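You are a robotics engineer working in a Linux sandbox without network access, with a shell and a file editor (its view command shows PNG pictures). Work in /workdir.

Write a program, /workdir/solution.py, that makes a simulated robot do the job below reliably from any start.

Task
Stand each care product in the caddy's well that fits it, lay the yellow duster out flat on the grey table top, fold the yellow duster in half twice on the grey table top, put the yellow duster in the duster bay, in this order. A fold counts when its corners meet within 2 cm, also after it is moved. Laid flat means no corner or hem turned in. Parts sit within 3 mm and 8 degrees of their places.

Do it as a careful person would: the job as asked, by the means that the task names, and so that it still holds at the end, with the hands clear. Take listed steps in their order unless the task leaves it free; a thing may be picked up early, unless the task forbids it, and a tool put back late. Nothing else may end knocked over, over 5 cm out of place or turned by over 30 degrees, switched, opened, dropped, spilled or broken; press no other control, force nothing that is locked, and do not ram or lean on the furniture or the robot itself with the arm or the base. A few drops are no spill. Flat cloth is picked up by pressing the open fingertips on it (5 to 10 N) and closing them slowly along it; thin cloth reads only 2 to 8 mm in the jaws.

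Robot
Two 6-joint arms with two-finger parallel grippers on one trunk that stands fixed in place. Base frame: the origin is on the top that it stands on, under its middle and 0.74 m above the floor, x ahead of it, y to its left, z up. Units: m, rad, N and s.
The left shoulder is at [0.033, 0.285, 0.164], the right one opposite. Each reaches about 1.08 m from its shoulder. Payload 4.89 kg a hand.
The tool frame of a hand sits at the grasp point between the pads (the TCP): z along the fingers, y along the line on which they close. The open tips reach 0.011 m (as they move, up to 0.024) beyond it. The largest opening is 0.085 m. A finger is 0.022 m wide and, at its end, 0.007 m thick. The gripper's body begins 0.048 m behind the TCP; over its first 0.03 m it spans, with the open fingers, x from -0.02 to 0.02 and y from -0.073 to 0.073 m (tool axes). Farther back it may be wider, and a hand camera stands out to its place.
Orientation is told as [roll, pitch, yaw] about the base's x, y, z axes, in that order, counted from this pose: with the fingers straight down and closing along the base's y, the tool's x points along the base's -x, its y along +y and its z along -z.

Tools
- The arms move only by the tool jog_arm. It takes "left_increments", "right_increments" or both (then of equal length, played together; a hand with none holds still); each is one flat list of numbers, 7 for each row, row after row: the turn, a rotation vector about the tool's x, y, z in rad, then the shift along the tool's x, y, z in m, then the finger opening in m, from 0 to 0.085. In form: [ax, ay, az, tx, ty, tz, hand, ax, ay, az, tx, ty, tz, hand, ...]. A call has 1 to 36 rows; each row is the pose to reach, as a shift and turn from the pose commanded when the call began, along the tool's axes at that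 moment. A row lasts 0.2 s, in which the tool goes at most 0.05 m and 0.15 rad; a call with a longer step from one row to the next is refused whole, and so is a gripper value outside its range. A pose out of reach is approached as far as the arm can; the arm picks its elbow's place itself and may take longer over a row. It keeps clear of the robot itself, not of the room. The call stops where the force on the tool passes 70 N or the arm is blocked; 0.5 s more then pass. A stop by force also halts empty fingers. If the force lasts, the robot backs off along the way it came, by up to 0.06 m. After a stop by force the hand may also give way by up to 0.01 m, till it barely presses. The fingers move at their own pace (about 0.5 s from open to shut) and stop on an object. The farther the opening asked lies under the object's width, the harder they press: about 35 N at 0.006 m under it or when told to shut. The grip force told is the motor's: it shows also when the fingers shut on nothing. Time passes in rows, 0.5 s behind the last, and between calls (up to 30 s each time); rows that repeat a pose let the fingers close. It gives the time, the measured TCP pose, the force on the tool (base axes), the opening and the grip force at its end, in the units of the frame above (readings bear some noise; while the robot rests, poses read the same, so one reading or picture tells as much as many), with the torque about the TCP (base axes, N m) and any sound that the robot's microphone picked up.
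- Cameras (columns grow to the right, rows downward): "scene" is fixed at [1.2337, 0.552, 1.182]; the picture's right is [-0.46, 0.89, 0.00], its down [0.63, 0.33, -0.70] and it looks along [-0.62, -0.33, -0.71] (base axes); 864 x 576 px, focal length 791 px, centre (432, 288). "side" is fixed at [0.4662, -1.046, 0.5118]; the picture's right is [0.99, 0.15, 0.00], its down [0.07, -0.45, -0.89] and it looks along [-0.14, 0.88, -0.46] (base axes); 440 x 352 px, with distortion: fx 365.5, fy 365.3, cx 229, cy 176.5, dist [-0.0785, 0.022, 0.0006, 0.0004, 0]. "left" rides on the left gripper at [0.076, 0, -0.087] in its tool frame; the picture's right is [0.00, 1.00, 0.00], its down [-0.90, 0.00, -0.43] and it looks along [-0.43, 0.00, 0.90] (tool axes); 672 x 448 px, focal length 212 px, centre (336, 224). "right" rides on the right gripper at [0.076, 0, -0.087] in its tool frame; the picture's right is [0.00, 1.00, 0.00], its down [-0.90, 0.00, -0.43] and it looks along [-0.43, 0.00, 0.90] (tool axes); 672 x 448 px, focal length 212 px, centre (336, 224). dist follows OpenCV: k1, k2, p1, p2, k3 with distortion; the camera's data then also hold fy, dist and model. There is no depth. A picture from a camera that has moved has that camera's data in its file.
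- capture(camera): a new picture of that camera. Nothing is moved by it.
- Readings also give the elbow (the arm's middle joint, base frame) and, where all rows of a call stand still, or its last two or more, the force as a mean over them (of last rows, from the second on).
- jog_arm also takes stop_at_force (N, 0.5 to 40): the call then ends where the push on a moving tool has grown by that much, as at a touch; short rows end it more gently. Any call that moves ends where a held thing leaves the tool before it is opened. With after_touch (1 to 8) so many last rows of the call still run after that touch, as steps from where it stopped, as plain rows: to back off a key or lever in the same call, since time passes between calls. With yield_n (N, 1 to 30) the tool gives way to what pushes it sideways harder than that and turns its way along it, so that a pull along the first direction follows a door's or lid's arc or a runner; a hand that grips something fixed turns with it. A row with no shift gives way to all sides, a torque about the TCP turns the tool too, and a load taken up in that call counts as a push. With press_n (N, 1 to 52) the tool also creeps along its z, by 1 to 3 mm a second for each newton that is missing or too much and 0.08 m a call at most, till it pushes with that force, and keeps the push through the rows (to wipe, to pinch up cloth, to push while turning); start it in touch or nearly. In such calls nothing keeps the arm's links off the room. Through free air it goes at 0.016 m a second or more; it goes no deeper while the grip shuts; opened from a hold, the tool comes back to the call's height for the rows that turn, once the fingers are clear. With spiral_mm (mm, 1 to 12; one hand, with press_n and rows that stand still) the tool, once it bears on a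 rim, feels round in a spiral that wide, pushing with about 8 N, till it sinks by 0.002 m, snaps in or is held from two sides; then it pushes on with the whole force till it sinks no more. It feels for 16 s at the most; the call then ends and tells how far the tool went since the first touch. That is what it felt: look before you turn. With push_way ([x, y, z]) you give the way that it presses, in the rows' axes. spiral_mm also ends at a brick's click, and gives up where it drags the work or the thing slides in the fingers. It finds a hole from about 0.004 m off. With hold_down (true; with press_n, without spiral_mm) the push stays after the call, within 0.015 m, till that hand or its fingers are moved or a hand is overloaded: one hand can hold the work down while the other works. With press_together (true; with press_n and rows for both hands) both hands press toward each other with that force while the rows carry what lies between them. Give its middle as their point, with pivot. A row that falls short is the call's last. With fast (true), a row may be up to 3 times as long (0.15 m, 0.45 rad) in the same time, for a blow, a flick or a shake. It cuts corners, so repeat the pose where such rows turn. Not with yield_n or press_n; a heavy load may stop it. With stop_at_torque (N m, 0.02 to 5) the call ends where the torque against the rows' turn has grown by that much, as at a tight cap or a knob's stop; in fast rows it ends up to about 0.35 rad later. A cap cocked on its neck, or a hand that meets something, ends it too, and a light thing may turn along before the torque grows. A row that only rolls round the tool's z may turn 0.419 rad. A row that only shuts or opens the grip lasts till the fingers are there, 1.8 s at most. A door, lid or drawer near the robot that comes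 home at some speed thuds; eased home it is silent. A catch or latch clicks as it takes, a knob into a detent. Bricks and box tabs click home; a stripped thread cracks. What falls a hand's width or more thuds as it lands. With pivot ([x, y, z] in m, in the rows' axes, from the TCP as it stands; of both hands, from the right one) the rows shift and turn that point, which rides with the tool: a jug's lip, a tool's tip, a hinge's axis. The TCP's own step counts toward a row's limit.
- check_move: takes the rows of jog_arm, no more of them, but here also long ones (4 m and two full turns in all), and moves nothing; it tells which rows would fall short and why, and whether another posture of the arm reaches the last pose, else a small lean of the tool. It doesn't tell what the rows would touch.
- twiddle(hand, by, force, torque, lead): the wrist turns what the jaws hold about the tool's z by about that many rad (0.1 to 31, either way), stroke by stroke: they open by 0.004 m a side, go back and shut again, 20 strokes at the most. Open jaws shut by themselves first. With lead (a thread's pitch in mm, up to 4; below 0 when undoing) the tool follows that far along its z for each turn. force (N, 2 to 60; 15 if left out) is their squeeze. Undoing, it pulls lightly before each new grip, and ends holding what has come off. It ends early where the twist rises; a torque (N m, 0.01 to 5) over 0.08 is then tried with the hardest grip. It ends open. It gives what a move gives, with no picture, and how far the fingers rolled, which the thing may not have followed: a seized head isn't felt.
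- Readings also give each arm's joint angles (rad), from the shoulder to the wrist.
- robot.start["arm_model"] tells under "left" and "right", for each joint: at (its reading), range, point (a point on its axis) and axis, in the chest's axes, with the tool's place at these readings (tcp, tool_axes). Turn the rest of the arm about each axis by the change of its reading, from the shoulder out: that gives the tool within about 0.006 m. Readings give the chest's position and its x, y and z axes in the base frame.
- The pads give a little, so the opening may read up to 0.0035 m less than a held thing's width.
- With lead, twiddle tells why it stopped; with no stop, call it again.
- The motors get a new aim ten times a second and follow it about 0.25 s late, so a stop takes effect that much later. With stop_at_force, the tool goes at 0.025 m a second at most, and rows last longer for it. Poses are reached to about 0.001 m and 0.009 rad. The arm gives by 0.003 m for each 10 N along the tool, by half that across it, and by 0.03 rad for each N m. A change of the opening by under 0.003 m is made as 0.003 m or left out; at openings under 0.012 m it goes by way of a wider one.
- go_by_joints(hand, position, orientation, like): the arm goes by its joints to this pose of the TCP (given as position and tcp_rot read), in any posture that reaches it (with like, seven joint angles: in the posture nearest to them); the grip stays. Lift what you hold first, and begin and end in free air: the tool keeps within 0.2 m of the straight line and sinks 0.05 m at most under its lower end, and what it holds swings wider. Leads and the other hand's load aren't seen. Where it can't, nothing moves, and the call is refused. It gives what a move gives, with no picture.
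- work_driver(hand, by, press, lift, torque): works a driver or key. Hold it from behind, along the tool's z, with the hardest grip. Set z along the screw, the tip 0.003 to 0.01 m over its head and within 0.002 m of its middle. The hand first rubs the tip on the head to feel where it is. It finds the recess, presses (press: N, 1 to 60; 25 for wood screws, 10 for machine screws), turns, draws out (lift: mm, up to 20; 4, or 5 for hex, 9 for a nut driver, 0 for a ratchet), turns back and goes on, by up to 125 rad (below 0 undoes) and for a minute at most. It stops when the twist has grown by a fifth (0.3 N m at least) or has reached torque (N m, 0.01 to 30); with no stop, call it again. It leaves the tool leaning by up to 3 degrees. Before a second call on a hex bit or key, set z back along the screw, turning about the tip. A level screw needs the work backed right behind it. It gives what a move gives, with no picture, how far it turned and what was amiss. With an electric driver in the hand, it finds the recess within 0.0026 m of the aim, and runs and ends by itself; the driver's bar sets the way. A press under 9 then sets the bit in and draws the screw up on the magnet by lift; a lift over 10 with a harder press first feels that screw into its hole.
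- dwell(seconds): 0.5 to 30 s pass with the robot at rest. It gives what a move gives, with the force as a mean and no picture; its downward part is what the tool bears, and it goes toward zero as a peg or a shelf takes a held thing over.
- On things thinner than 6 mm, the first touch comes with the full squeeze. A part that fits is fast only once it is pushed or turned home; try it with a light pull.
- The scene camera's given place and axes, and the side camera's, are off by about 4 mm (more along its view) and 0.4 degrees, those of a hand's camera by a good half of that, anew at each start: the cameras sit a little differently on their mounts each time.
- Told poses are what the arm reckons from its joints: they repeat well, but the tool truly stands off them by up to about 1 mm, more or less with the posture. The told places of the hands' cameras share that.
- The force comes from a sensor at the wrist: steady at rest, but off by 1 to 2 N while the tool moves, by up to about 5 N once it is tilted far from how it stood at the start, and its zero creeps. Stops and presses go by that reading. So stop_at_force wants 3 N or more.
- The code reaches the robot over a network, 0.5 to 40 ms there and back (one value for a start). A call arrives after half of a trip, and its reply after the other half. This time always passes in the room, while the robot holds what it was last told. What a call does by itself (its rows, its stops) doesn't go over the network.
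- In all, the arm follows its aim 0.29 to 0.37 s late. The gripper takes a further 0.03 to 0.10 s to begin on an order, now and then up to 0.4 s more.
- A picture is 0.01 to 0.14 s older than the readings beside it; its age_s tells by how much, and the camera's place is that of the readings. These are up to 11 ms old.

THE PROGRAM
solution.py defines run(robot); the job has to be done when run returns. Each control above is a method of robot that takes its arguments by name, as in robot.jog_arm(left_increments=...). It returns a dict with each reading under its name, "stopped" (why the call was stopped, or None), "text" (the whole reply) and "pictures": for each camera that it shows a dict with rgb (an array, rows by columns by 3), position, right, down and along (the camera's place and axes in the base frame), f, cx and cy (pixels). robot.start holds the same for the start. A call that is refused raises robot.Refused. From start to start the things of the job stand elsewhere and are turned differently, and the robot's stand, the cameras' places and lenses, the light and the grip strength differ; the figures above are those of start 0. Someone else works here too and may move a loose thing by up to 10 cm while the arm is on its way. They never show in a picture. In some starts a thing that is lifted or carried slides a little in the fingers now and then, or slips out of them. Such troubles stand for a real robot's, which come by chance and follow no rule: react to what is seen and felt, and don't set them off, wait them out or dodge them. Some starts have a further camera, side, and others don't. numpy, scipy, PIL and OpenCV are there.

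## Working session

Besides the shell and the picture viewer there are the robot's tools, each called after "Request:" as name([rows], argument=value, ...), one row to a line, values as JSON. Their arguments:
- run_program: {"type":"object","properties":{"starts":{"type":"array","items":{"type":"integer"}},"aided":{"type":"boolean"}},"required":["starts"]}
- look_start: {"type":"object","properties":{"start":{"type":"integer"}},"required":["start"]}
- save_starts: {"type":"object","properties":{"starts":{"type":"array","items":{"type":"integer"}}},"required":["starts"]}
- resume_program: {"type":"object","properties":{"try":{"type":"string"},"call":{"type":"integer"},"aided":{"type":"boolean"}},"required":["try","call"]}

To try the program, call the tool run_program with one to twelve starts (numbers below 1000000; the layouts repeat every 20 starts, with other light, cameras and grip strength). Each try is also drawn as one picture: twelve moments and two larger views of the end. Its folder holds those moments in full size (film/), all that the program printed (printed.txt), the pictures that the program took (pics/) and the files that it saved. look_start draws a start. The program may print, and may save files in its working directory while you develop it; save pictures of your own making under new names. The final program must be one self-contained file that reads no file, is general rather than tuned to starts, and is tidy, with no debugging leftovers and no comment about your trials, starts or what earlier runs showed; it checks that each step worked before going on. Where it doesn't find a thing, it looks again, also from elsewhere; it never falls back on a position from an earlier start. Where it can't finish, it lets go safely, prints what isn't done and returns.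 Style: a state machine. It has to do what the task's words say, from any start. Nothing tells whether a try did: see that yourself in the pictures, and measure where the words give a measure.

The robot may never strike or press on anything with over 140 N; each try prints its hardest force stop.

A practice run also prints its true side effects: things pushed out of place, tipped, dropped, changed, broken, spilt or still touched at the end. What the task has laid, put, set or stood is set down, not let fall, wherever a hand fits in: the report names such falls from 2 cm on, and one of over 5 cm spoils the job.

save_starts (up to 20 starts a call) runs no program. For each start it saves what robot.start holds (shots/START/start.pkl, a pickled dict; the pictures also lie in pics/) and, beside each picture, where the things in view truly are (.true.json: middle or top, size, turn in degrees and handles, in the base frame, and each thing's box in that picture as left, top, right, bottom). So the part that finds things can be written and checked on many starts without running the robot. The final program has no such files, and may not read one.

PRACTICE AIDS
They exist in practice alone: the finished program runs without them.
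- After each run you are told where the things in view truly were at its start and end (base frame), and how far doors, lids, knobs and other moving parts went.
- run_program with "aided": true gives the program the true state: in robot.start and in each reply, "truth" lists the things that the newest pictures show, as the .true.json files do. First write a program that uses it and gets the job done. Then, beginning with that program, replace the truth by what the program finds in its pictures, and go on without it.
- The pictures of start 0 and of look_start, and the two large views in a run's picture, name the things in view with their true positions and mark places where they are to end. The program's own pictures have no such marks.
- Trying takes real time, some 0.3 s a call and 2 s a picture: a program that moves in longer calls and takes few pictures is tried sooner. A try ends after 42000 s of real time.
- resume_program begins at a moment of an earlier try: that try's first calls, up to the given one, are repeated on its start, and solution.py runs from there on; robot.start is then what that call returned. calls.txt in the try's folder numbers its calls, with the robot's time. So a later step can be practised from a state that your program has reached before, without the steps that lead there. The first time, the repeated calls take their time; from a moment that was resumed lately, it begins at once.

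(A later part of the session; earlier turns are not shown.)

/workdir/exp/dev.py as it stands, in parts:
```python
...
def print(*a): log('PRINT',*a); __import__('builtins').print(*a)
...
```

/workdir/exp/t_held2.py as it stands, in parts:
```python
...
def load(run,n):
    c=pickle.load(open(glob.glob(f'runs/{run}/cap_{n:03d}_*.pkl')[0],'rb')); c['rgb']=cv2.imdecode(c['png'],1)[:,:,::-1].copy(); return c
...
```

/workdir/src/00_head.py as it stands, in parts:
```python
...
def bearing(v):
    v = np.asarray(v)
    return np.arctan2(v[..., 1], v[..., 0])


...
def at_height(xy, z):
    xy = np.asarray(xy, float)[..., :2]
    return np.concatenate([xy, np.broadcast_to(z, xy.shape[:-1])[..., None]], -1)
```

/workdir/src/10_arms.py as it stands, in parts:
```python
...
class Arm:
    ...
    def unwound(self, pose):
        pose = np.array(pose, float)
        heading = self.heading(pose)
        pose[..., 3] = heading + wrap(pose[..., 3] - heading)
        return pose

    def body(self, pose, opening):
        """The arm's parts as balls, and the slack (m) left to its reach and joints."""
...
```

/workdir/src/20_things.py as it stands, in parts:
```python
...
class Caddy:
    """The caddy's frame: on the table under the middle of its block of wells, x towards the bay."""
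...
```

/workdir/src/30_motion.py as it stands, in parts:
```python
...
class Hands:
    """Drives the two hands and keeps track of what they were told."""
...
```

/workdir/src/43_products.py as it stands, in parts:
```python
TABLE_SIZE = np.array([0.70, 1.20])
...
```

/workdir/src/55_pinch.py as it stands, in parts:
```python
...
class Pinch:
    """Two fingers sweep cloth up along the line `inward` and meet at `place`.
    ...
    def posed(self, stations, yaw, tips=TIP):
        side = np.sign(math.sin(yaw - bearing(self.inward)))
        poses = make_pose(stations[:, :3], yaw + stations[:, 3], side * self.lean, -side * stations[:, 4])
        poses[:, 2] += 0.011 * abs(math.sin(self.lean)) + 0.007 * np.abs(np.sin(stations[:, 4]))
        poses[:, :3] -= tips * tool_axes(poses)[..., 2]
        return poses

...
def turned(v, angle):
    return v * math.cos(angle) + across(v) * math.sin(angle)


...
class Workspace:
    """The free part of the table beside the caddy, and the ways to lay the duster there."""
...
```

View /workdir/v/g.png

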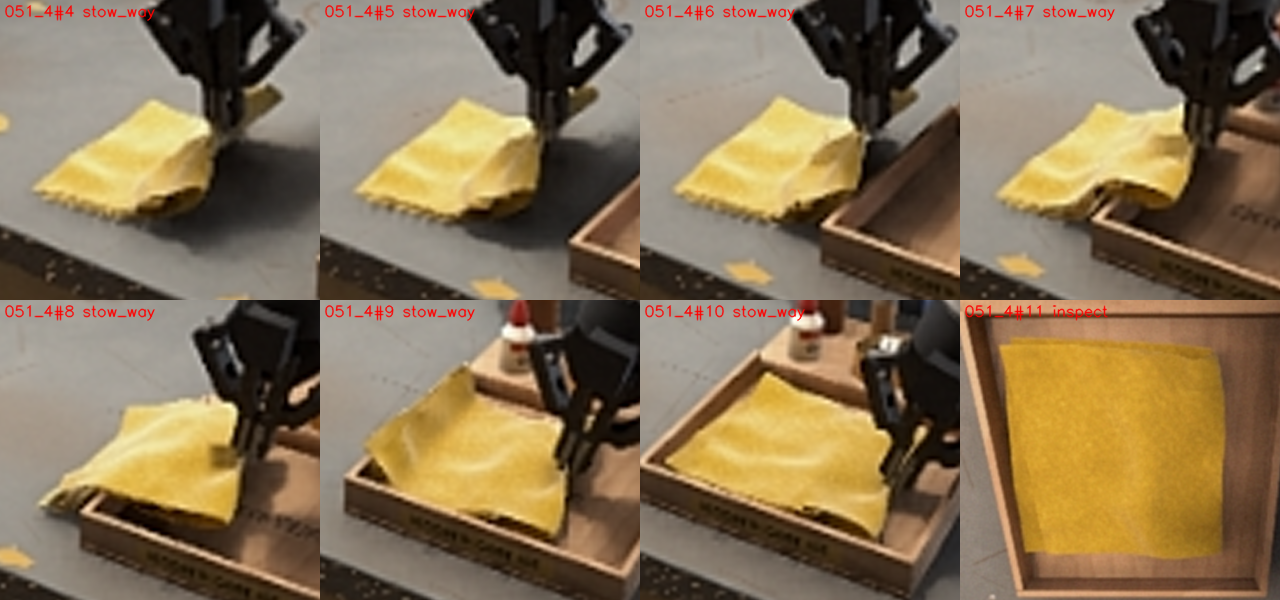

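```bash
cd /workdir && cat src/00_head.py src/10_arms.py src/30_motion.py
```

```text
"""Stand seven care products in their wells, then spread, fold and stow a duster.

The job is a state machine (class Job, at the end). Below it lie a model of the
two arms, a motion layer, and the picture analysis for caddy, products and cloth.

A pose is the array [x, y, z, yaw, pitch, roll] of a hand's grasp point in the
base frame. Its yaw is not wrapped: it stays within half a turn of the arm's
heading, so that a straight line between two poses never winds up the wrist.
"""
import itertools
import math
import time
from collections import Counter, deque
from dataclasses import dataclass, replace
from enum import Enum, auto
from functools import cached_property

import cv2
import numpy as np
from scipy import ndimage
from scipy.spatial.transform import Rotation

HANDS = ("left", "right")
OTHER = {"left": "right", "right": "left"}
UP = np.array([0.0, 0.0, 1.0])
OPEN = 0.085


class Trouble(Exception):
    """A step has not worked; the state machine decides how to go on."""


def norm(v):
    return np.linalg.norm(v, axis=-1)


def unit(v):
    v = np.asarray(v, float)
    return v / np.maximum(norm(v), 1e-9)[..., None]


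def dot(a, b):
    return (a * b).sum(-1)


def wrap(angle, period=2 * math.pi):
    return (angle + period / 2) % period - period / 2


def bearing(v):
    v = np.asarray(v)
    return np.arctan2(v[..., 1], v[..., 0])


def direction(angle):
    return np.stack([np.cos(angle), np.sin(angle)], -1)


def across(v):
    """The plane vector v turned left by a right angle."""
    return np.stack([-v[..., 1], v[..., 0]], -1)


def at_height(xy, z):
    xy = np.asarray(xy, float)[..., :2]
    return np.concatenate([xy, np.broadcast_to(z, xy.shape[:-1])[..., None]], -1)


# ---------------------------------------------------------------- the arms

UPPER_ARM, FOREARM, WRIST_LINK, TOOL_LENGTH = 0.425, 0.392, 0.1, 0.242
SHOULDER_SIDE, FOREARM_SIDE, WRIST_SIDE = 0.138, 0.007, 0.134
WRIST_TURN = 2.95
FINGERS_DOWN = np.diag([-1.0, 1.0, -1.0])
MAST = [((0.0, 0.0, 0.03), (-0.02, 0.0, 0.09), 3, 0.048),
        ((-0.02, 0.0, 0.10), (-0.24, 0.0, 1.0), 24, 0.030)]


def make_pose(place, yaw=0.0, pitch=0.0, roll=0.0):
    place = np.asarray(place, float)
    parts = np.broadcast_arrays(place[..., 0], place[..., 1], place[..., 2], yaw, pitch, roll)
    return np.stack(parts, -1)


def moved(pose, shift=(0.0, 0.0, 0.0), z=None):
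    pose = np.array(pose, float)
    pose[..., :len(shift)] += shift
    if z is not None:
        pose[..., 2] = z
    return pose


def tool_axes(pose):
    pose = np.asarray(pose, float)
    turn = Rotation.from_euler("ZYX", pose.reshape(-1, 6)[:, 3:]).as_matrix()
    return (turn @ FINGERS_DOWN).reshape(pose.shape[:-1] + (3, 3))


def tip_length(opening):
    """How far the fingertips reach beyond the grasp point."""
    return math.sqrt(0.0571 ** 2 - (opening / 2 - 0.0049) ** 2) - 0.0325


def strung(links):
    """Balls (centres, radii) along links given as (start, end, count, radius)."""
    centres = [np.linspace(a, b, n, axis=-2) for a, b, n, _ in links]
    radii = [np.full(n, r) for _, _, n, r in links]
    return np.concatenate(centres, -2), np.concatenate(radii)


def joined(*balls):
    return np.concatenate([c for c, _ in balls], -2), np.concatenate([r for _, r in balls])


def ball_gap(a, b):
    """The least distance between two sets of balls."""
    (p, r), (q, s) = a, b
    square = dot(p, p)[..., None] + dot(q, q)[..., None, :] - 2 * p @ np.swapaxes(q, -1, -2)
    return (np.sqrt(np.maximum(square, 0)) - r[:, None] - s).min((-1, -2))


def carried(balls, pose):
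    """Balls given in the tool frame, with the tool at this pose."""
    return pose[..., None, :3] + balls[0] @ np.swapaxes(tool_axes(pose), -1, -2), balls[1]


def bottom(balls):
    return (balls[0][..., 2] - balls[1]).min(-1)


def finger_balls(opening):
    """Both fingers with their links, in the tool frame."""
    half, tip = opening / 2, tip_length(opening)
    knuckle = (0.055 + 0.008 * opening / OPEN, -0.063 - 0.024 * opening / OPEN)
    links = []
    for x, y in itertools.product((-1, 1), repeat=2):
        pad, joint = y * (half + 0.0035), (0.007 * x, y * (half + 0.024), tip - 0.051)
        links += [((0.007 * x, pad, tip - 0.004), (0.007 * x, pad, tip - 0.034), 4, 0.005),
                  ((0.007 * x, y * (half + 0.010), tip - 0.040), joint, 2, 0.009),
                  (joint, (0.007 * x, y * knuckle[0], knuckle[1]), 3, 0.011),
                  ((0.013 * x, y * (half + 0.008), tip - 0.046), (0.013 * x, y * 0.014, -0.075), 3, 0.008)]
    return strung(links)


PALM = strung([((0, -0.028, -0.068), (0, 0.028, -0.068), 3, 0.021),
               ((0, 0, -0.105), (0, 0, -0.20), 4, 0.042),
               ((-0.046, -0.01, -0.092), (-0.046, 0.01, -0.092), 2, 0.022),
               ((0.055, 0, -0.108), (0.080, 0, -0.094), 2, 0.020)])


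class Arm:
    """Closed-form kinematics of one arm, elbow up, for one pose or many."""

    def __init__(self, start, hand):
        self.foot = np.add(start["chest position"], start["arm_model"][hand]["point"][0])
        self.inward = -1.0 if hand == "left" else 1.0

    def heading(self, pose):
        wrist = pose[..., :3] - TOOL_LENGTH * tool_axes(pose)[..., 2] - self.foot
        side = np.arcsin(WRIST_SIDE / np.maximum(norm(wrist[..., :2]), WRIST_SIDE))
        return bearing(wrist) - self.inward * side

    def unwound(self, pose):
        pose = np.array(pose, float)
        heading = self.heading(pose)
        pose[..., 3] = heading + wrap(pose[..., 3] - heading)
        return pose

    def body(self, pose, opening):
        """The arm's parts as balls, and the slack (m) left to its reach and joints."""
        pose = np.asarray(pose, float)
        axes, heading = tool_axes(pose), self.heading(pose)
        fingers = axes[..., 2]
        ahead = at_height(direction(heading), 0.0)
        side = self.inward * np.cross(UP, ahead)
        link = unit(np.cross(fingers, self.inward * side))
        wrist = pose[..., :3] - TOOL_LENGTH * fingers
        bend = wrist - WRIST_LINK * link
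        out, high = dot(bend - self.foot, ahead), bend[..., 2] - self.foot[2]
        span = np.hypot(out, high)
        cosine = (UPPER_ARM ** 2 + span ** 2 - FOREARM ** 2) / (2 * UPPER_ARM * np.maximum(span, 1e-3))
        lean = np.arctan2(out, high) - np.arccos(np.clip(cosine, -1, 1))
        foot = np.broadcast_to(self.foot, ahead.shape)
        elbow = foot + UPPER_ARM * (np.sin(lean)[..., None] * ahead + np.cos(lean)[..., None] * UP)
        end = bend - (WRIST_SIDE - FOREARM_SIDE) * side
        slack = np.minimum.reduce([
            UPPER_ARM + FOREARM - 0.006 - span, span - 0.14, 0.2 * (lean + 1.55),
            norm((wrist - self.foot)[..., :2]) - WRIST_SIDE - 0.015,
            0.2 * (WRIST_TURN - np.abs(pose[..., 3] - heading))])
        return {
            "slack": slack,
            "fingers": carried(finger_balls(opening), pose),
            "palm": carried(PALM, pose),
            "wrist": strung([(wrist, wrist - 0.02 * fingers, 2, 0.046),
                             (wrist, bend - 0.02 * link, 4, 0.044),
                             (bend, end - 0.02 * side, 4, 0.044)]),
            "forearm": strung([(end, elbow + FOREARM_SIDE * side, 10, 0.047)]),
            "trunk": strung([(foot - 0.15 * UP, foot - 0.11 * UP, 2, 0.076),
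                             (foot - 0.06 * UP, foot + 0.02 * UP, 3, 0.064),
                             (foot, foot + 0.165 * side, 5, 0.064),
                             (foot + SHOULDER_SIDE * side, elbow + SHOULDER_SIDE * side, 11, 0.056),
                             (elbow, elbow + 0.165 * side, 4, 0.064)]),
        }


def whole(body):
    return joined(*(body[part] for part in ("fingers", "palm", "wrist", "forearm", "trunk")))


def own_gap(body):
    """The room that an arm keeps from its limits, from itself, from the mast and from the table."""
    hand = joined(body["fingers"], body["palm"])
    return np.minimum.reduce([body["slack"] + 0.02, ball_gap(joined(hand, body["wrist"]), body["trunk"]),
                              ball_gap(hand, body["forearm"]), ball_gap(whole(body), strung(MAST)),
                              bottom(body["fingers"]) + 0.04, bottom(joined(body["palm"], body["wrist"])) + 0.005])


# ---------------------------------------------------------------- moving

ROWS_PER_CALL, ROW_SHIFT, ROW_TURN = 36, 0.045, 0.135
OWN_MARGIN, ARMS_MARGIN = 0.012, 0.02
GIVE_PER_NEWTON = 0.0003
PARKING = {"left": make_pose([[0.50, 0.50, 0.40]]),
           "right": make_pose([[0.50, -0.50, 0.40], [0.53, -0.42, 0.40], [0.56, -0.34, 0.40], [0.58, -0.26, 0.40]])}


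def row_count(a, b, step=ROW_SHIFT):
    turn = Rotation.from_matrix(tool_axes(a).T @ tool_axes(b)).magnitude()
    turn = max(turn, norm(b[3:] - a[3:]))
    return max(1, math.ceil(norm(b[:3] - a[:3]) / step - 1e-6), math.ceil(turn / ROW_TURN))


def traced(poses, step=ROW_SHIFT):
    """All rows along straight lines through these poses, the first included."""
    lines = [np.linspace(a, b, row_count(a, b, step) + 1)[1:] for a, b in zip(poses, poses[1:])]
    return np.concatenate([np.asarray(poses[:1], float)] + lines)


class Hands:
    """Drives the two hands and keeps track of what they were told."""

    def __init__(self, robot):
        self.robot = robot
        self.arm = {hand: Arm(robot.start, hand) for hand in HANDS}
        self.reading = dict(robot.start)
        self.aim = {hand: self.pose(hand) for hand in HANDS}
        self.opening = {hand: min(self.width(hand), OPEN) for hand in HANDS}
        self.parked = {hand: PARKING[hand][0] for hand in HANDS}
        self.load = dict.fromkeys(HANDS)
        self.out_of_reach = []

    def pose(self, hand):
        roll, pitch, yaw = self.reading[f"{hand}_tcp_rot"]
        return self.arm[hand].unwound(make_pose(self.reading[f"{hand}_position"], yaw, pitch, roll))

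    def width(self, hand):
        return self.reading[f"{hand}_width"]

    def body(self, hand, pose=None):
        return self.arm[hand].body(self.aim[hand] if pose is None else pose, self.opening[hand])

    def call(self, name, **arguments):
        try:
            reply = getattr(self.robot, name)(**arguments)
        except self.robot.Refused as refusal:
            raise Trouble(f"{name} was refused: {refusal}") from refusal
        self.reading.update(reply)
        return reply

    def increments(self, hand, poses, openings):
        axes = tool_axes(self.aim[hand])
        turns = Rotation.from_matrix(axes.T @ tool_axes(poses)).as_rotvec()
        shifts = (poses[:, :3] - self.aim[hand][:3]) @ axes
        return np.column_stack([turns, shifts, np.clip(openings, 0, OPEN)]).ravel().tolist()

    def play(self, rows, openings=None, **options):
        """Play rows of poses for one hand or both; tells why they stopped, or None."""
        count = len(next(iter(rows.values())))
        openings = {hand: np.broadcast_to((openings or {}).get(hand, self.opening[hand]), count)
                    for hand in rows}
        for first in range(0, count, ROWS_PER_CALL):
            part = slice(first, first + ROWS_PER_CALL)
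            lists = {f"{hand}_increments": self.increments(hand, np.asarray(poses[part]), openings[hand][part])
                     for hand, poses in rows.items()}
            stopped = self.call("jog_arm", **lists, **options)["stopped"]
            for hand, poses in rows.items():
                self.aim[hand], self.opening[hand] = np.array(poses[part][-1]), float(openings[hand][part][-1])
                self.follow(hand, 0.0 if stopped or "press_n" in options else 0.006)
                push = options.get("press_n", 0.0) * tool_axes(self.aim[hand]) @ options.get("push_way", UP)
                self.aim[hand][:3] += GIVE_PER_NEWTON * push
            if stopped:
                return stopped
        return None

    def follow(self, hand, tolerance):
        """Take the aim from the readings where the rows no longer tell it."""
        pose = self.pose(hand)
        if norm(pose[3:] - self.aim[hand][3:]) > 0.03:
            self.aim[hand] = pose
        elif norm(pose[:3] - self.aim[hand][:3]) >= tolerance:
            self.aim[hand][:3] = pose[:3]

    def move(self, paths, step=ROW_SHIFT, openings=None, **options):
        """Go through lists of poses, the hands in step; tells why it stopped, or None."""
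        paths = {hand: [self.aim[hand], *np.reshape(path, (-1, 6))] for hand, path in paths.items()}
        rows = {hand: [] for hand in paths}
        for leg in range(1, max(map(len, paths.values()))):
            ends = {hand: (path[min(leg, len(path)) - 1], path[min(leg, len(path) - 1)])
                    for hand, path in paths.items()}
            count = max(row_count(a, b, step) for a, b in ends.values())
            for hand, (a, b) in ends.items():
                rows[hand] += list(np.linspace(a, b, count + 1)[1:])
        return self.play(rows, openings, **options)

    def go(self, paths, step=ROW_SHIFT, openings=None):
        """A move through free air, which has to arrive."""
        stopped = self.move(paths, step, openings)
        if stopped:
            raise Trouble(stopped)
        for hand, path in paths.items():
            goal = np.reshape(path, (-1, 6))[-1]
            if norm(self.pose(hand)[:3] - goal[:3]) > 0.012 or norm(self.pose(hand)[3:] - goal[3:]) > 0.06:
                self.out_of_reach.append((hand, goal))
                raise Trouble(f"the {hand} hand fell short")

    def grip(self, openings):
        return self.play({hand: [self.aim[hand]] for hand in openings}, openings)

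    def rise(self, height):
        """Draw each hand that is lower straight up to this height."""
        for hand in HANDS:
            if self.aim[hand][2] < height - 0.005:
                self.move({hand: moved(self.aim[hand], z=height)})

    def reachable(self, hand, poses):
        """Which poses are not like one that this hand has fallen short of."""
        fine = np.ones(poses.shape[:-1], bool)
        for goal in (goal for tried, goal in self.out_of_reach if tried == hand):
            off = poses - goal
            fine &= (norm(off[..., :3]) > 0.04) | (np.abs(off[..., 3]) > 0.45) | (norm(off[..., 4:]) > 0.12)
        return fine

    def gap(self, hand, poses, opening, things, other=None):
        """The room that each pose leaves; below zero it must not be used."""
        body = self.arm[hand].body(poses, opening)
        balls = whole(body)
        gaps = [own_gap(body) - OWN_MARGIN, room_gap(balls, things),
                ball_gap(balls, whole(self.body(OTHER[hand], other))) - ARMS_MARGIN]
        if self.load[hand] is not None:
            gaps.append(room_gap(carried(self.load[hand], poses), things))
        return np.minimum.reduce(gaps)

    def route(self, hand, goal, things, lowest=0.0):
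        """The shortest of a few simple ways to a pose that keeps clear, or None."""
        start, ways = self.aim[hand], [[goal]]
        for z in (0.0, 0.16, 0.22, 0.32, 0.42):
            z = max(z, start[2], goal[2], lowest)
            first, last = moved(start, z=z), moved(goal, z=z)
            ways.append([first, last, goal])
            for x, share in itertools.product((0.36, 0.48), (0.15, 0.5, 0.85)):
                via = first + share * (last - first)
                via[0] = max(via[0], x)
                ways += [[via, goal], [first, via, last, goal]]
        ends = self.gap(hand, np.array([start, goal]), self.opening[hand], things)
        for way in sorted(ways, key=lambda way: len(traced([start] + way))):
            poses = traced([start] + way, 0.02)
            travelled = np.minimum(norm(poses[:, :2] - start[:2]), norm(poses[:, :2] - goal[:2]))
            needed = np.minimum(0.012, min(ends[0], max(ends[1], 0.0)) - 0.001 + 0.3 * travelled)
            if poses[travelled > 0.001, 2].min(initial=1.0) >= lowest - 1e-6:
                if (self.gap(hand, poses, self.opening[hand], things) >= needed).all():
                    return way
        return None

    def travel(self, hand, goal, things, opening=None, lowest=0.0):
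        goal = self.arm[hand].unwound(goal)
        way = self.route(hand, goal, things, lowest)
        if way is None:
            self.out_of_reach.append((hand, goal))
            raise Trouble(f"no clear way for the {hand} hand")
        self.go({hand: way}, openings=None if opening is None else {hand: opening})

    def choose_parking(self, things):
        for hand, poses in PARKING.items():
            gaps = room_gap(whole(self.body(hand, poses)), things)
            self.parked[hand] = poses[np.argmax(np.minimum(gaps, 0.015))]

    def arrange(self, goals, things, openings=None, lowest=0.0):
        """Bring the hands to these poses and park a hand that has none: together if that is clear, else in turn."""
        goals = {hand: self.arm[hand].unwound(goals.get(hand, self.parked[hand])) for hand in HANDS}
        openings = {hand: (openings or {}).get(hand, OPEN) for hand in HANDS}
        count = max(row_count(self.aim[hand], goals[hand], 0.02) for hand in HANDS)
        lines = {hand: np.linspace(self.aim[hand], goals[hand], count + 1) for hand in HANDS}
        gaps = [self.gap(hand, lines[hand], max(openings[hand], self.opening[hand]), things, lines[OTHER[hand]])
                for hand in HANDS]
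        if np.min(gaps) > 0.008 and min(line[:, 2].min() for line in lines.values()) >= lowest:
            self.go(goals, openings=openings)
            return
        waiting = [hand for hand in HANDS if norm(self.aim[hand] - goals[hand]) > 0.005]
        if len(waiting) == 2 and all(self.route(hand, goals[hand], things, lowest) is None for hand in HANDS):
            for hand in sorted(HANDS, key=lambda hand: self.route(hand, self.parked[hand], things, lowest) is None):
                self.travel(hand, self.parked[hand], things, lowest=lowest)
        waiting.sort(key=lambda hand: (self.route(hand, goals[hand], things, lowest) is None, -goals[hand][2]))
        for hand in waiting:
            self.travel(hand, goals[hand], things, openings[hand], lowest)
        if any(abs(openings[hand] - self.opening[hand]) > 0.002 for hand in HANDS):
            self.grip(openings)
```

```bash
cd /workdir && cat exp/t_ways.py exp/mock.py; cat src/44_outline.py; sed -n 1,147p src/60_scene.py
```

```text
import glob,pickle,json,numpy as np,time,math,sys
exec(compile(''.join(open(f).read() for f in sorted(glob.glob('/workdir/src/[0-9]*.py'))),'src','exec'),globals())
class R: pass
def rect(m,size): return Outline((np.abs(MAP-m)<np.array(size)/2).all(-1),np.zeros(MAP_SHAPE,bool))
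class Got(Exception): pass
def approach(s,options):
    t=time.process_time(); p=best_plan(s.hands,options,s.scene.things()); raise Got(p,time.process_time()-t)
DusterSteps.approach=approach
def show(f):
    try: f()
    except Got as g:
        p,t=g.args
        if not p: return 'NONE(%.0fs)'%t,None
        q=[x for x,_ in p.values()]; w=np.mean([x.way[-1] for x in q],0)
        return '%s[%s|%.2f,%.2f t%.1f b%.1f]%s'%(''.join(h[0] for h in p),','.join('%.2g'%x.lean for x in q),w[0],w[1],w[3],w[4],'(%.0fs)'%t if t>2 else ''),p
for k in map(int,sys.argv[1:]) if sys.argv[1:] else range(20):
    r=R(); r.start=pickle.load(open(f'/workdir/shots/{k}/start.pkl','rb')); H=Hands(r)
    T={t['name']:t for f in glob.glob(f'/workdir/shots/{k}/**/*.true.json',recursive=True) for t in json.load(open(f))['things']}
    top=np.array(T['grey table top']['top'][:2]) if 'grey table top' in T else np.array(T['oak caddy']['centre'][:2])-(.135,.33)
    sc=Scene(H); sc.table=np.array([top-TABLE_SIZE/2,top+TABLE_SIZE/2]); sc.caddy=Caddy(at_height(top+(0.03,0.33),0.),0.); sc.seated=list(KINDS); H.choose_parking(sc.things())
    d=DusterSteps(H,sc); m=d.space.middle; out=[]; x,y=np.eye(2)
    for h in (x,-x):
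        d.outline=rect(m,(.326,.326)); d.heading=h; d.moves=[]; out.append('S'+show(d.spread)[0])
        d.moves=[State.SPREAD]; out.append('M'+show(d.smooth)[0])
    t,p=show(d.fold); out.append('F1'+t)
    if p:
        d.plan=p; c=p['left'][0].outward; mid=np.mean([q.way[-1,:2] for q,_ in p.values()],0)-.055*c
        d.outline=rect(mid,.33-.165*np.abs(c.round())); d.folds=1; t,p=show(d.fold); out.append('F2'+t)
    if p:
        d.plan=p; d.crease=c=p['left'][0].outward; mid=np.mean([q.way[-1,:2] for q,_ in p.values()],0)-.04*c
        d.outline=rect(mid,(.165,.165)); d.folds=2; out.append('ST'+show(d.stow)[0])
    print(k,m.round(2),' '.join(out),flush=True)
import os,sys,glob,pickle,numpy as np,tools,cv2
os.makedirs('/tmp/mock_start4',exist_ok=True); os.chdir('/tmp/mock_start4'); os.system('rm -f *')
exec(compile(open('/workdir/solution.py').read(),'solution.py','exec'),globals())
class Robot:
    class Refused(Exception): pass
    def __init__(s,k):
        s.start=pickle.load(open(f'/workdir/shots/{k}/start.pkl','rb')); s.r={q:v for q,v in s.start.items() if q!='pictures'}; s.pic=None
    def jog_arm(s,**a):
        for h in HANDS:
            if h+'_increments' not in a: continue
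            R=np.reshape(a[h+'_increments'],(-1,7)); assert 1<=len(R)<=36
            Q=np.vstack([np.zeros(7),R]); rot=Rotation.from_rotvec(Q[:,:3])
            assert norm(np.diff(Q[:,3:6],axis=0)).max()<=.05 and (rot[:-1].inv()*rot[1:]).magnitude().max()<=.15,(h,R)
            r,p,y=s.r[h+'_tcp_rot']; A=tool_axes(make_pose((0,0,0),y,p,r)); s.r[h+'_position']=s.r[h+'_position']+A@R[-1,3:6]
            s.r[h+'_tcp_rot']=Rotation.from_matrix(A@rot[-1].as_matrix()@FINGERS_DOWN).as_euler('ZYX')[::-1]; s.r[h+'_width']=max(R[-1,6],.002)
        s.r['time']+=.5+.2*len(R); return dict(s.r,stopped=None)
    def capture(s,camera): return dict(s.r,stopped=None,pictures={camera:s.pic})
time.sleep=lambda t:None
rb=Robot(4); JOB=Job(rb); sc=JOB.scene; du=JOB.duster
cs=tools.caps('/workdir/runs/007_start4','look'); t=cs[0]['truth']['oak caddy']
sc.caddy=Caddy(at_height(np.array(t['centre'][:2])-(.105,0),0.),0.); top=sc.caddy.origin[:2]-(.03,.33); sc.table=np.array([top-TABLE_SIZE/2,top+TABLE_SIZE/2]); sc.seated=list(KINDS)
Job.step=lambda j,st:(log('STATE',st.name),_step(j,st))[1]
def rect(m,size):
    return Outline((np.abs(MAP-m)<np.array(size)/2).all(-1),np.zeros(MAP_SHAPE,bool))
for c in cs:
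    rb.pic=c; TRUTH.update(c['truth']); st=JOB.step(State.INSPECT); print(st,JOB.step(st))
DusterSteps.changed=lambda *a:0
for k in range(6):
    du.outline=rect((.38,0),(.32,.32)); print(JOB.step(State.SPREAD))
du.outline=rect((.38,0),(.32,.32)); print(JOB.step(State.FOLD),du.crease,du.expected)
du.outline=rect((.38,0),(.16,.32)); print(JOB.step(State.FOLD),du.crease,du.expected)
du.outline=rect((.38,0),(.16,.16)); print(JOB.step(State.STOW),du.crease,du.expected,du.in_bay(rect(du.expected,(.16,.16))))
JOB.finish()
# ---------------------------------------------------------------- seeing the duster

SIDE = 0.32
MAP_CORNER, MAP_CELL, MAP_SHAPE = np.array([0.0, -0.66]), 0.0015, (440, 880)
MAP = MAP_CORNER + MAP_CELL * np.stack(np.indices(MAP_SHAPE), -1)


def disc(radius):
    size = 2 * round(radius / MAP_CELL) + 1
    return cv2.getStructuringElement(cv2.MORPH_ELLIPSE, (size, size))


@dataclass
class Corner:
    """A corner of an outline with its two edges, as directions and straight lengths."""
    place: np.ndarray
    edges: np.ndarray
    lengths: np.ndarray

    @property
    def angle(self):
        return math.acos(np.clip(self.edges[0] @ self.edges[1], -1, 1))

    @property
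    def inward(self):
        return unit(self.edges.sum(0))


class Outline:
    """The duster's outline on the table, counterclockwise in even steps."""
    STEP = 0.002

    def __init__(self, mask, unseen):
        contour = max(cv2.findContours(np.uint8(mask), cv2.RETR_EXTERNAL, cv2.CHAIN_APPROX_NONE)[0], key=len)
        cells = contour[:, 0, ::-1]
        line = ndimage.gaussian_filter1d(MAP_CORNER + MAP_CELL * cells, 1.0, axis=0, mode="wrap")
        line = np.vstack([line, line[:1]])
        way = np.concatenate([[0], np.cumsum(norm(np.diff(line, axis=0)))])
        steps = np.arange(0, way[-1], self.STEP)
        self.points = np.stack([np.interp(steps, way, line[:, k]) for k in range(2)], -1)
        if dot(across(self.points), np.roll(self.points, -1, 0)).sum() < 0:
            self.points = self.points[::-1]
        self.area = mask.sum() * MAP_CELL ** 2
        self.middle = MAP[mask].mean(0)
        self.cut = cv2.dilate(np.uint8(unseen), disc(0.004))[tuple(cells.T)].mean()
        self.corners = self.find_corners()

    def run(self, index, first, last):
        """The points from first to last (m) along the outline, counted from one of them."""
        steps = np.arange(round(abs(first) / self.STEP), round(abs(last) / self.STEP) + 1)
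        return self.points[(index + int(np.sign(last)) * steps) % len(self.points)]

    def edge(self, index, way):
        """The straight edge that leaves a point: a point on it, its direction and its length."""
        near = self.run(index, 0.008, way * 0.04)
        heading = unit(near[-4:].mean(0) - near[:4].mean(0))
        points = self.run(index, 0.0, way * 1.6 * SIDE)
        chords = unit(points[5:] - points[0])
        bulge = np.tril(np.abs(across(chords) @ (points[5:] - points[0]).T)).max(1)
        bent = np.flatnonzero(bulge > 0.004 + 0.035 * norm(points[5:] - points[0]))
        end = points[5:][bent[0] - 1 if len(bent) else -1]
        return near.mean(0), heading, norm(end - points[0])

    def find_corners(self):
        reach = round(0.016 / self.STEP)
        ahead, behind = (np.roll(self.points, k, 0) - self.points for k in (-reach, reach))
        bend = wrap(bearing(ahead) - bearing(-behind))
        peaks = (bend == ndimage.maximum_filter1d(bend, 2 * reach + 1, mode="wrap")) & (bend > 0.5)
        corners = []
        for index in np.flatnonzero(peaks):
            (a, u, m), (b, v, n) = self.edge(index, 1), self.edge(index, -1)
            place = self.points[index]
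            if abs(across(u) @ v) > 0.5:
                crossing = a + u * (across(b - a) @ v) / (across(u) @ v)
                place = crossing if norm(crossing - place) < 0.006 else place
            corners.append(Corner(place, np.array([u, v]), np.array([m, n])))
        return corners

    def distance(self, points):
        """How far points lie outside the outline."""
        contour = np.float32(self.points)
        return np.array([-cv2.pointPolygonTest(contour, (float(x), float(y)), True) for x, y in points])

    def inward(self, point):
        """The direction from a point of the outline into the cloth."""
        around = direction(np.arange(36) * math.pi / 18)
        return unit(around[self.distance(point + 0.04 * around) < 0].sum(0) + 0.01 * (self.middle - point))

    @cached_property
    def frame(self):
        """The corners, counterclockwise, between the four straight lines that follow the outline best."""
        corners = cv2.boxPoints(cv2.minAreaRect(np.float32(self.points))).astype(float)
        if across(corners[1] - corners[0]) @ (corners[2] - corners[1]) < 0:
            corners = corners[::-1]
        normals, offsets = [], []
        for a, b in zip(corners, np.roll(corners, -1, 0)):
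            along, inside = np.array([unit(b - a), across(unit(b - a))]) @ (self.points - (a + b) / 2).T
            near = (np.abs(along) < 0.4 * norm(b - a)) & (inside < 0.04)
            slope, offset = np.polyfit(along[near], inside[near], 1) if near.sum() > 20 else (0.0, 0.0)
            normals.append(across(unit(b - a)) - np.clip(slope, -0.3, 0.3) * unit(b - a))
            offsets.append(normals[-1] @ (a + b) / 2 + offset)
        return np.array([np.linalg.solve([normals[i - 1], normals[i]], [offsets[i - 1], offsets[i]]) for i in range(4)])

    @property
    def sides(self):
        return norm(np.roll(self.frame, -1, 0) - self.frame)

    def side_towards(self, way):
        """Both ends of the frame's side that faces this way, and the direction from it into the cloth."""
        ends = np.stack([self.frame, np.roll(self.frame, -1, 0)], 1)
        inwards = across(unit(ends[:, 1] - ends[:, 0]))
        side = np.argmin(inwards @ way)
        return ends[side], inwards[side]

    @property
    def dent(self):
        """How far the cloth falls short of its frame, as it does at a turned-in corner."""
        return self.distance(np.linspace(self.frame, np.roll(self.frame, -1, 0), 20).reshape(-1, 2)).max()


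class TableMap:
    """Finds the duster from above, and remembers the yellow paint marks that it must ignore."""

    def __init__(self):
        self.marks = np.zeros(MAP_SHAPE, bool)

    @staticmethod
    def yellow(picture, caddy, points):
        """Which of these points look like the duster, and which are in view."""
        over_caddy = caddy.footprint(points) < 0.015
        pixels = picture.project(at_height(points, np.where(over_caddy, BAY_FLOOR + 0.004, 0.002)))
        colour = sampled(picture.colour, pixels)
        seen = picture.sees(pixels) & (norm(points - caddy.to_base((-0.02, 0, 0))[:2]) > 0.07)
        return seen & (yellowness(colour) > np.where(over_caddy, 0.38, 0.29)) & (colour[..., 0] > 0.3), seen

    def outline(self, picture, caddy):
        yellow, seen = self.yellow(picture, caddy, MAP)
        yellow = cv2.morphologyEx(np.uint8(yellow), cv2.MORPH_OPEN, disc(0.0015)) > 0
        labels, count = ndimage.label(yellow & ~self.marks)
        sizes = np.bincount(labels.ravel())[1:]
        if not count or sizes.max() * MAP_CELL ** 2 < 0.008:
            return None
        cloth = ndimage.binary_fill_holes(labels == 1 + sizes.argmax())
        apart = seen & (cv2.dilate(np.uint8(cloth), disc(0.02)) == 0) & (caddy.footprint(MAP) > 0.015)
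        self.marks[apart] = cv2.dilate(np.uint8(yellow & apart), disc(0.003))[apart] > 0
        cloth |= yellow & self.marks & (cv2.morphologyEx(np.uint8(cloth), cv2.MORPH_CLOSE, disc(0.12)) > 0)
        return Outline(cloth, ~seen)


# ---------------------------------------------------------------- what is known of the table

SURE, DOUBTFUL, GONE = 0.32, 0.22, 0.12
CALM = 0.25


class Scene:
    """Takes the pictures and keeps track of table, caddy and products."""

    def __init__(self, hands):
        self.hands = hands
        self.mounts = {hand: np.zeros(6) for hand in HANDS}
        self.recent = deque(maxlen=8)
        self.table = self.caddy = None
        self.loose, self.last_seen = {}, {}
        self.seated, self.given_up, self.mistaken = [], [], []

    def products(self, without=None):
        seats = [self.caddy.seat(kind) for kind in self.seated]
        return [product for product in seats + list(self.loose.values()) if product.kind != without]

    def things(self, without=None):
        return [self.caddy] + self.products(without) if self.caddy else []

    @property
    def missing(self):
        return [kind for kind in KINDS if kind not in (*self.loose, *self.seated, *self.given_up)]

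    def note(self, product):
        kind = product.kind
        self.forget(kind)
        self.last_seen[kind] = product.middle
        if product.upright and norm(product.origin - self.caddy.seat(kind).origin) < 0.0045:
            self.seated.append(kind)
        else:
            self.loose[kind] = product

    def forget(self, kind):
        self.loose.pop(kind, None)
        self.seated = [other for other in self.seated if other != kind]

    def see(self, hand):
        """A picture from a hand's camera, once the arm has come to rest."""
        hands = self.hands
        time.sleep(CALM)
        shot = hands.call("capture", camera=hand)["pictures"][hand]
        arms = [hands.arm[arm].body(hands.pose(arm), np.clip(hands.width(arm), 0, OPEN)) for arm in HANDS]
        self.recent.append(Picture(shot, joined(*map(whole, arms)), self.mounts[hand]))
        return self.recent[-1]

    def look_at(self, target, distance, choice=0):
        """Look down on a point with whichever hand can; choice picks another side to look from."""
        hands, things = self.hands, self.things()
        for hand in sorted(HANDS, key=lambda hand: abs(target[1] - 0.08 - hands.arm[hand].foot[1])):
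            poses = view_poses(hands, hand, target, distance, things)
            if choice:
                poses = poses[np.abs(poses[:, 4]) > 0.1]
            if len(poses):
                hands.arrange({hand: poses[3 * choice % len(poses)]}, things)
                return self.see(hand)
        raise Trouble("no pose to look from")

    def calibrate(self, hand):
        """Look at the caddy from several sides, which tells how the hand's camera is mounted."""
        hands, things = self.hands, self.things()
        poses = view_poses(hands, hand, self.caddy.to_base(BLOCK_TOP * UP), 0.19, things)
        pictures = []
        while len(poses) and len(pictures) < 3:
            pose, poses = poses[0], poses[np.abs(wrap(poses[:, 3] - poses[0, 3])) > 1.2]
            poses = poses[np.argsort(np.abs(poses[:, 4]) + 0.2 * np.abs(poses[:, 3] - pose[3]))]
            try:
                hands.arrange({hand: pose}, things, lowest=0.09)
            except Trouble:
                continue
            pictures.append(self.see(hand))
        if len(pictures) > 1:
            caddy, mount, met = calibrate(pictures, self.caddy)
            if met > 0.65:
                self.caddy, self.mounts[hand] = caddy, mount

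    def refit_caddy(self, picture, held=()):
        """Fit the caddy to a picture, and search for it if it has been moved; tells whether it showed."""
        caddy, met = fit_caddy([picture], self.caddy, self.products() + list(held))
        if met < 0.55:
            caddy, met = find_caddy([picture], held)
            caddy, met = fit_caddy([picture], caddy, [*map(caddy.seat, self.seated), *held])
        if met >= 0.55:
            self.caddy = caddy
        return met >= 0.55

    def places(self, pictures):
        """Points of the table and the caddy that a product could rest on, as far as they are in view."""
        places = spread_out(*(np.arange(low + 0.01, high, 0.005) for low, high in self.table.T))
        places = places[np.any([picture.sees(picture.project(places)) & (norm(places - picture.place) < 0.6)
                                for picture in pictures], 0)]
        on_block = self.caddy.distance(at_height(places, 0.02)) < 0
        places[:, 2] = np.where(on_block, BLOCK_TOP, np.where(self.caddy.footprint(places) < 0, BAY_FLOOR, 0))
        return places

    def find(self, pictures, tilt=0.0, rise=0.0, slack=0.0):
        """Look in these pictures for the missing products, resting with this tilt."""
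        if not self.missing:
            return
        places, found = self.places(pictures) + rise * UP, []
        wells = np.array([self.caddy.seat(kind).origin for kind in KINDS])
        for kind in self.missing:
            for score, product in sightings(pictures, kind, np.vstack([places, wells]), tilt, self.products(), slack):
                mistakes = sum(old.kind == kind and norm(old.middle - product.middle) < 0.02 for old in self.mistaken)
                found.append((score - 0.06 * mistakes, product))
        for score, product in sorted(found, key=lambda pair: -pair[0]):
            vacant = all(other.distance(product.middle) > 0.004 for other in self.products())
            if score > SURE + 0.04 * slack and vacant and product.kind in self.missing:
                self.note(product)

    def review(self, picture):
        """Check the products that a picture shows plainly, and forget those that are no longer there."""
        for product in self.products():
            others = self.products(product.kind)
            if product.upright and in_plain_view(picture, product, others):
                score, fitted = rated([picture], product, others)
                if score < (GONE if product.kind in self.seated else DOUBTFUL):
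                    self.forget(product.kind)
                elif product.kind in self.loose and norm(fitted.origin - product.origin) > 0.005:
                    self.note(fitted)

    def bare(self, spot, radius):
        """Whether the newest picture of a spot on the table shows no cloth there."""
        points = spot + at_height(radius * np.array([0.5, 1.0])[:, None, None] * direction(np.arange(12) * math.pi / 6), 0.0)
        for picture in reversed(self.recent):
            pixels = picture.project(points)
            if picture.sees(pixels).all():
                return (yellowness(sampled(picture.colour, pixels)) < 0.25).all()
        return False

    def free_spots(self, product):
        """Places on the table to stand a product for a while, the handiest first."""
        spots = spread_out(np.arange(0.24, self.table[1, 0] - 0.08, 0.04), np.arange(-0.42, 0.2, 0.04))
        room = room_gap((spots[:, None] + 0.02 * UP, np.array([product.kind.radius])), self.things(product.kind))
        costs = (norm(spots[:, :2] - (0.36, -0.12)) + 0.5 * norm(spots[:, :2] - product.middle[:2])
                 + 5 * np.maximum(0.08 - room, 0))
        if product.upright and product.origin[2] < 0.003:
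            costs[norm(spots - product.origin) < 0.06] = np.inf
        order = [i for i in np.argsort(costs) if room[i] > 0.03 and np.isfinite(costs[i])]
        bare = (spots[i] for i in order if self.bare(spots[i], product.kind.radius + 0.015))
        return [Product(product.kind, spot) for spot in itertools.islice(bare, 8)]
```

```bash
cd /workdir && cat > exp/t_edge.py <<'E'
import glob,pickle,json,numpy as np,time,math,sys
exec(compile(''.join(open(f).read() for f in sorted(glob.glob('/workdir/src/[0-9]*.py'))),'src','exec'),globals())
class R: pass
for k in range(20):
    r=R(); r.start=pickle.load(open(f'/workdir/shots/{k}/start.pkl','rb')); H=Hands(r)
    T={t['name']:t for f in glob.glob(f'/workdir/shots/{k}/**/*.true.json',recursive=True) for t in json.load(open(f))['things']}
    top=np.array(T['grey table top']['top'][:2]) if 'grey table top' in T else np.array(T['oak caddy']['centre'][:2])-(.135,.33)
    table=np.array([top-TABLE_SIZE/2,top+TABLE_SIZE/2]); caddy=Caddy(at_height(top+(0.03,0.33),0.),0.); W=Workspace(table,caddy)
    out=[]
    for y in (W.left-.12,W.left-.2):
      for twist in (0,.4):
        best=0
        for bow in np.arange(.3,1.6,.1):
            inward=turned(np.array([-1.,0]),-twist)
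            p=Pinch(np.array([W.front+.008,y]),inward,.04)
            for fl in (-1,1):
                pose=H.arm['left'].unwound(p.posed(np.array([[*p.place,0,0,bow]]),bearing(inward)+fl*math.pi/2)[0])
                b=H.arm['left'].body(pose,.04)
                if b['slack']>0.005 : best=bow
        out.append('%.1f'%best)
    print(k,'front %.3f left %.3f'%(W.front,W.left),H.arm['left'].foot.round(3),H.arm['right'].foot.round(3),table.round(2).tolist(),out)
E
python3 exp/t_edge.py; grep -n "TABLE_SIZE\|BAY_\|WALL_TOP\|BLOCK_HALF" src/20_things.py src/4*.py | head -20; grep -n "def find_table" -A28 src/4*.py
```

```text
0 front 0.600 left 0.270 [0.06  0.42  0.164] [ 0.06  -0.42   0.164] [[-0.1, -0.55], [0.6, 0.65]] ['1.2', '1.1', '1.1', '0.9']
1 front 0.600 left 0.170 [0.06  0.42  0.164] [ 0.06  -0.42   0.164] [[-0.1, -0.65], [0.6, 0.55]] ['1.0', '0.9', '0.8', '0.7']
2 front 0.600 left 0.220 [0.06  0.42  0.164] [ 0.06  -0.42   0.164] [[-0.1, -0.6], [0.6, 0.6]] ['1.1', '1.0', '0.9', '0.8']
3 front 0.600 left 0.220 [0.06  0.42  0.164] [ 0.06  -0.42   0.164] [[-0.1, -0.6], [0.6, 0.6]] ['1.1', '1.0', '1.0', '0.8']
4 front 0.600 left 0.320 [0.06  0.42  0.164] [ 0.06  -0.42   0.164] [[-0.1, -0.5], [0.6, 0.7]] ['1.3', '1.2', '1.2', '1.0']
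5 front 0.600 left 0.170 [0.06  0.42  0.164] [ 0.06  -0.42   0.164] [[-0.1, -0.65], [0.6, 0.55]] ['1.0', '0.9', '0.8', '0.7']
6 front 0.600 left 0.120 [0.06  0.42  0.164] [ 0.06  -0.42   0.164] [[-0.1, -0.7], [0.6, 0.5]] ['0.9', '0.8', '0.7', '0.6']
7 front 0.600 left 0.220 [0.06  0.42  0.164] [ 0.06  -0.42   0.164] [[-0.1, -0.6], [0.6, 0.6]] ['1.1', '1.0', '0.9', '0.8']
8 front 0.600 left 0.220 [0.06  0.42  0.164] [ 0.06  -0.42   0.164] [[-0.1, -0.6], [0.6, 0.6]] ['1.1', '1.0', '0.9', '0.8']
9 front 0.600 left 0.320 [0.06  0.42  0.164] [ 0.06  -0.42   0.164] [[-0.1, -0.5], [0.6, 0.7]] ['1.3', '1.2', '1.2', '1.0']
10 front 0.600 left 0.320 [0.06  0.42  0.164] [ 0.06  -0.42   0.164] [[-0.1, -0.5], [0.6, 0.7]] ['1.3', '1.2', '1.2', '1.0']
11 front 0.550 left 0.170 [0.06  0.42  0.164] [ 0.06  -0.42   0.164] [[-0.15, -0.65], [0.55, 0.55]] ['1.3', '1.1', '1.1', '0.9']
12 front 0.600 left 0.320 [0.06  0.42  0.164] [ 0.06  -0.42   0.164] [[-0.1, -0.5], [0.6, 0.7]] ['1.3', '1.2', '1.2', '1.0']
13 front 0.600 left 0.220 [0.06  0.42  0.164] [ 0.06  -0.42   0.164] [[-0.1, -0.6], [0.6, 0.6]] ['1.1', '1.0', '1.0', '0.8']
14 front 0.600 left 0.320 [0.06  0.42  0.164] [ 0.06  -0.42   0.164] [[-0.1, -0.5], [0.6, 0.7]] ['1.3', '1.2', '1.2', '1.0']
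15 front 0.600 left 0.220 [0.06  0.42  0.164] [ 0.06  -0.42   0.164] [[-0.1, -0.6], [0.6, 0.6]] ['1.1', '1.0', '0.9', '0.8']
16 front 0.600 left 0.320 [0.06  0.42  0.164] [ 0.06  -0.42   0.164] [[-0.1, -0.5], [0.6, 0.7]] ['1.3', '1.2', '1.2', '1.0']
17 front 0.600 left 0.220 [0.06  0.42  0.164] [ 0.06  -0.42   0.164] [[-0.1, -0.6], [0.6, 0.6]] ['1.1', '1.0', '0.9', '0.8']
18 front 0.600 left 0.320 [0.06  0.42  0.164] [ 0.06  -0.42   0.164] [[-0.1, -0.5], [0.6, 0.7]] ['1.3', '1.2', '1.2', '1.0']
19 front 0.600 left 0.220 [0.06  0.42  0.164] [ 0.06  -0.42   0.164] [[-0.1, -0.6], [0.6, 0.6]] ['1.1', '1.0', '0.9', '0.8']
src/20_things.py:141:BLOCK_HALF, BLOCK_TOP, WELL_FLOOR = (0.06, 0.11), 0.0275, 0.006
src/20_things.py:142:BAY_MIDDLE, BAY_HALF, BAY_FLOOR = (0.162, 0.0), (0.102, 0.104), 0.006
src/20_things.py:143:WALL, WALL_TOP = 0.006, 0.0345
src/20_things.py:190:    (back, side), front = BLOCK_HALF, BAY_MIDDLE[0] + BAY_HALF[0]
src/20_things.py:196:    for z, flat, inset in ((WALL_TOP, UP, 0.0), (0.0, -UP, 0.0), (WALL_TOP, UP, WALL)):
src/20_things.py:222:        block = box_distance(np.abs(x) - BLOCK_HALF[0], np.abs(y) - BLOCK_HALF[1], z - BLOCK_TOP)
src/20_things.py:223:        bay = box_distance(np.abs(x - BAY_MIDDLE[0]) - BAY_HALF[0], np.abs(y) - BAY_HALF[1])
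src/20_things.py:224:        return np.minimum(block, box_distance(np.abs(bay - WALL / 2) - WALL / 2, z - WALL_TOP))
src/20_things.py:229:        front = BAY_MIDDLE[0] + BAY_HALF[0] + WALL
src/20_things.py:230:        return box_distance(np.maximum(x - front, -BLOCK_HALF[0] - x), np.abs(y) - BLOCK_HALF[1])
src/43_products.py:1:TABLE_SIZE = np.array([0.70, 1.20])
src/43_products.py:19:    return np.array([[front - TABLE_SIZE[0], right], [front, right + TABLE_SIZE[1]]])
src/44_outline.py:131:        pixels = picture.project(at_height(points, np.where(over_caddy, BAY_FLOOR + 0.004, 0.002)))
src/43_products.py:4:def find_table(pictures):
src/43_products.py-5-    """The table top's least and greatest (x, y), from the first long edges ahead and to the right."""
src/43_products.py-6-    xs, ys = np.arange(0.25, 0.76, 0.003), np.arange(-0.10, -0.86, -0.003)
src/43_products.py-7-    plane = spread_out(xs, ys).reshape(len(ys), len(xs), 3)
src/43_products.py-8-    edges = []
src/43_products.py-9-    for places, lines, along in ((xs, plane[ys > -0.42].swapaxes(0, 1), (0, 0.003, 0)),
src/43_products.py-10-                                 (ys, plane[:, xs < 0.48], (0.003, 0, 0))):
src/43_products.py-11-        met, seen = 0.0, 0.0
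src/43_products.py-12-        for picture in pictures:
src/43_products.py-13-            pixels = picture.project(lines)
src/43_products.py-14-            heading, free = direction(2 * bearing(picture.project(lines + along) - pixels)), picture.sees(pixels)
src/43_products.py-15-            met, seen = met + (free * dot(sampled(picture.grain, pixels), heading)).sum(1), seen + free.sum(1)
src/43_products.py-16-        straight = met / (seen + 10)
src/43_products.py-17-        edges.append(places[np.argmax(straight > 0.6 * straight.max())])
src/43_products.py-18-    front, right = edges
src/43_products.py-19-    return np.array([[front - TABLE_SIZE[0], right], [front, right + TABLE_SIZE[1]]])
src/43_products.py-20-
src/43_products.py-21-
src/43_products.py-22-def colour_likeness(picture, skin, origins, axes):
src/43_products.py-23-    """For many placings of a product: the area with the right colour, that in view, and all of it."""
src/43_products.py-24-    points, normals, colours = skin
src/43_products.py-25-    eyes = unit(np.einsum("ni,nij->nj", picture.place - origins, axes) - points.mean(0))
src/43_products.py-26-    areas = eyes @ normals.T
src/43_products.py-27-    placing, index = np.nonzero(areas > 0.3 * norm(normals))
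src/43_products.py-28-    pixels = picture.project(origins[placing] + np.einsum("nij,nj->ni", axes[placing], points[index]))
src/43_products.py-29-    middle, spread = np.moveaxis(np.array(list(COLOURS.values()))[colours[index]], 1, 0)
src/43_products.py-30-    off = (sampled(picture.tints, pixels) - middle) / spread
src/43_products.py-31-    area, seen = areas[placing, index], picture.sees(pixels)
src/43_products.py-32-    return np.array([np.bincount(placing, values, len(origins))
```

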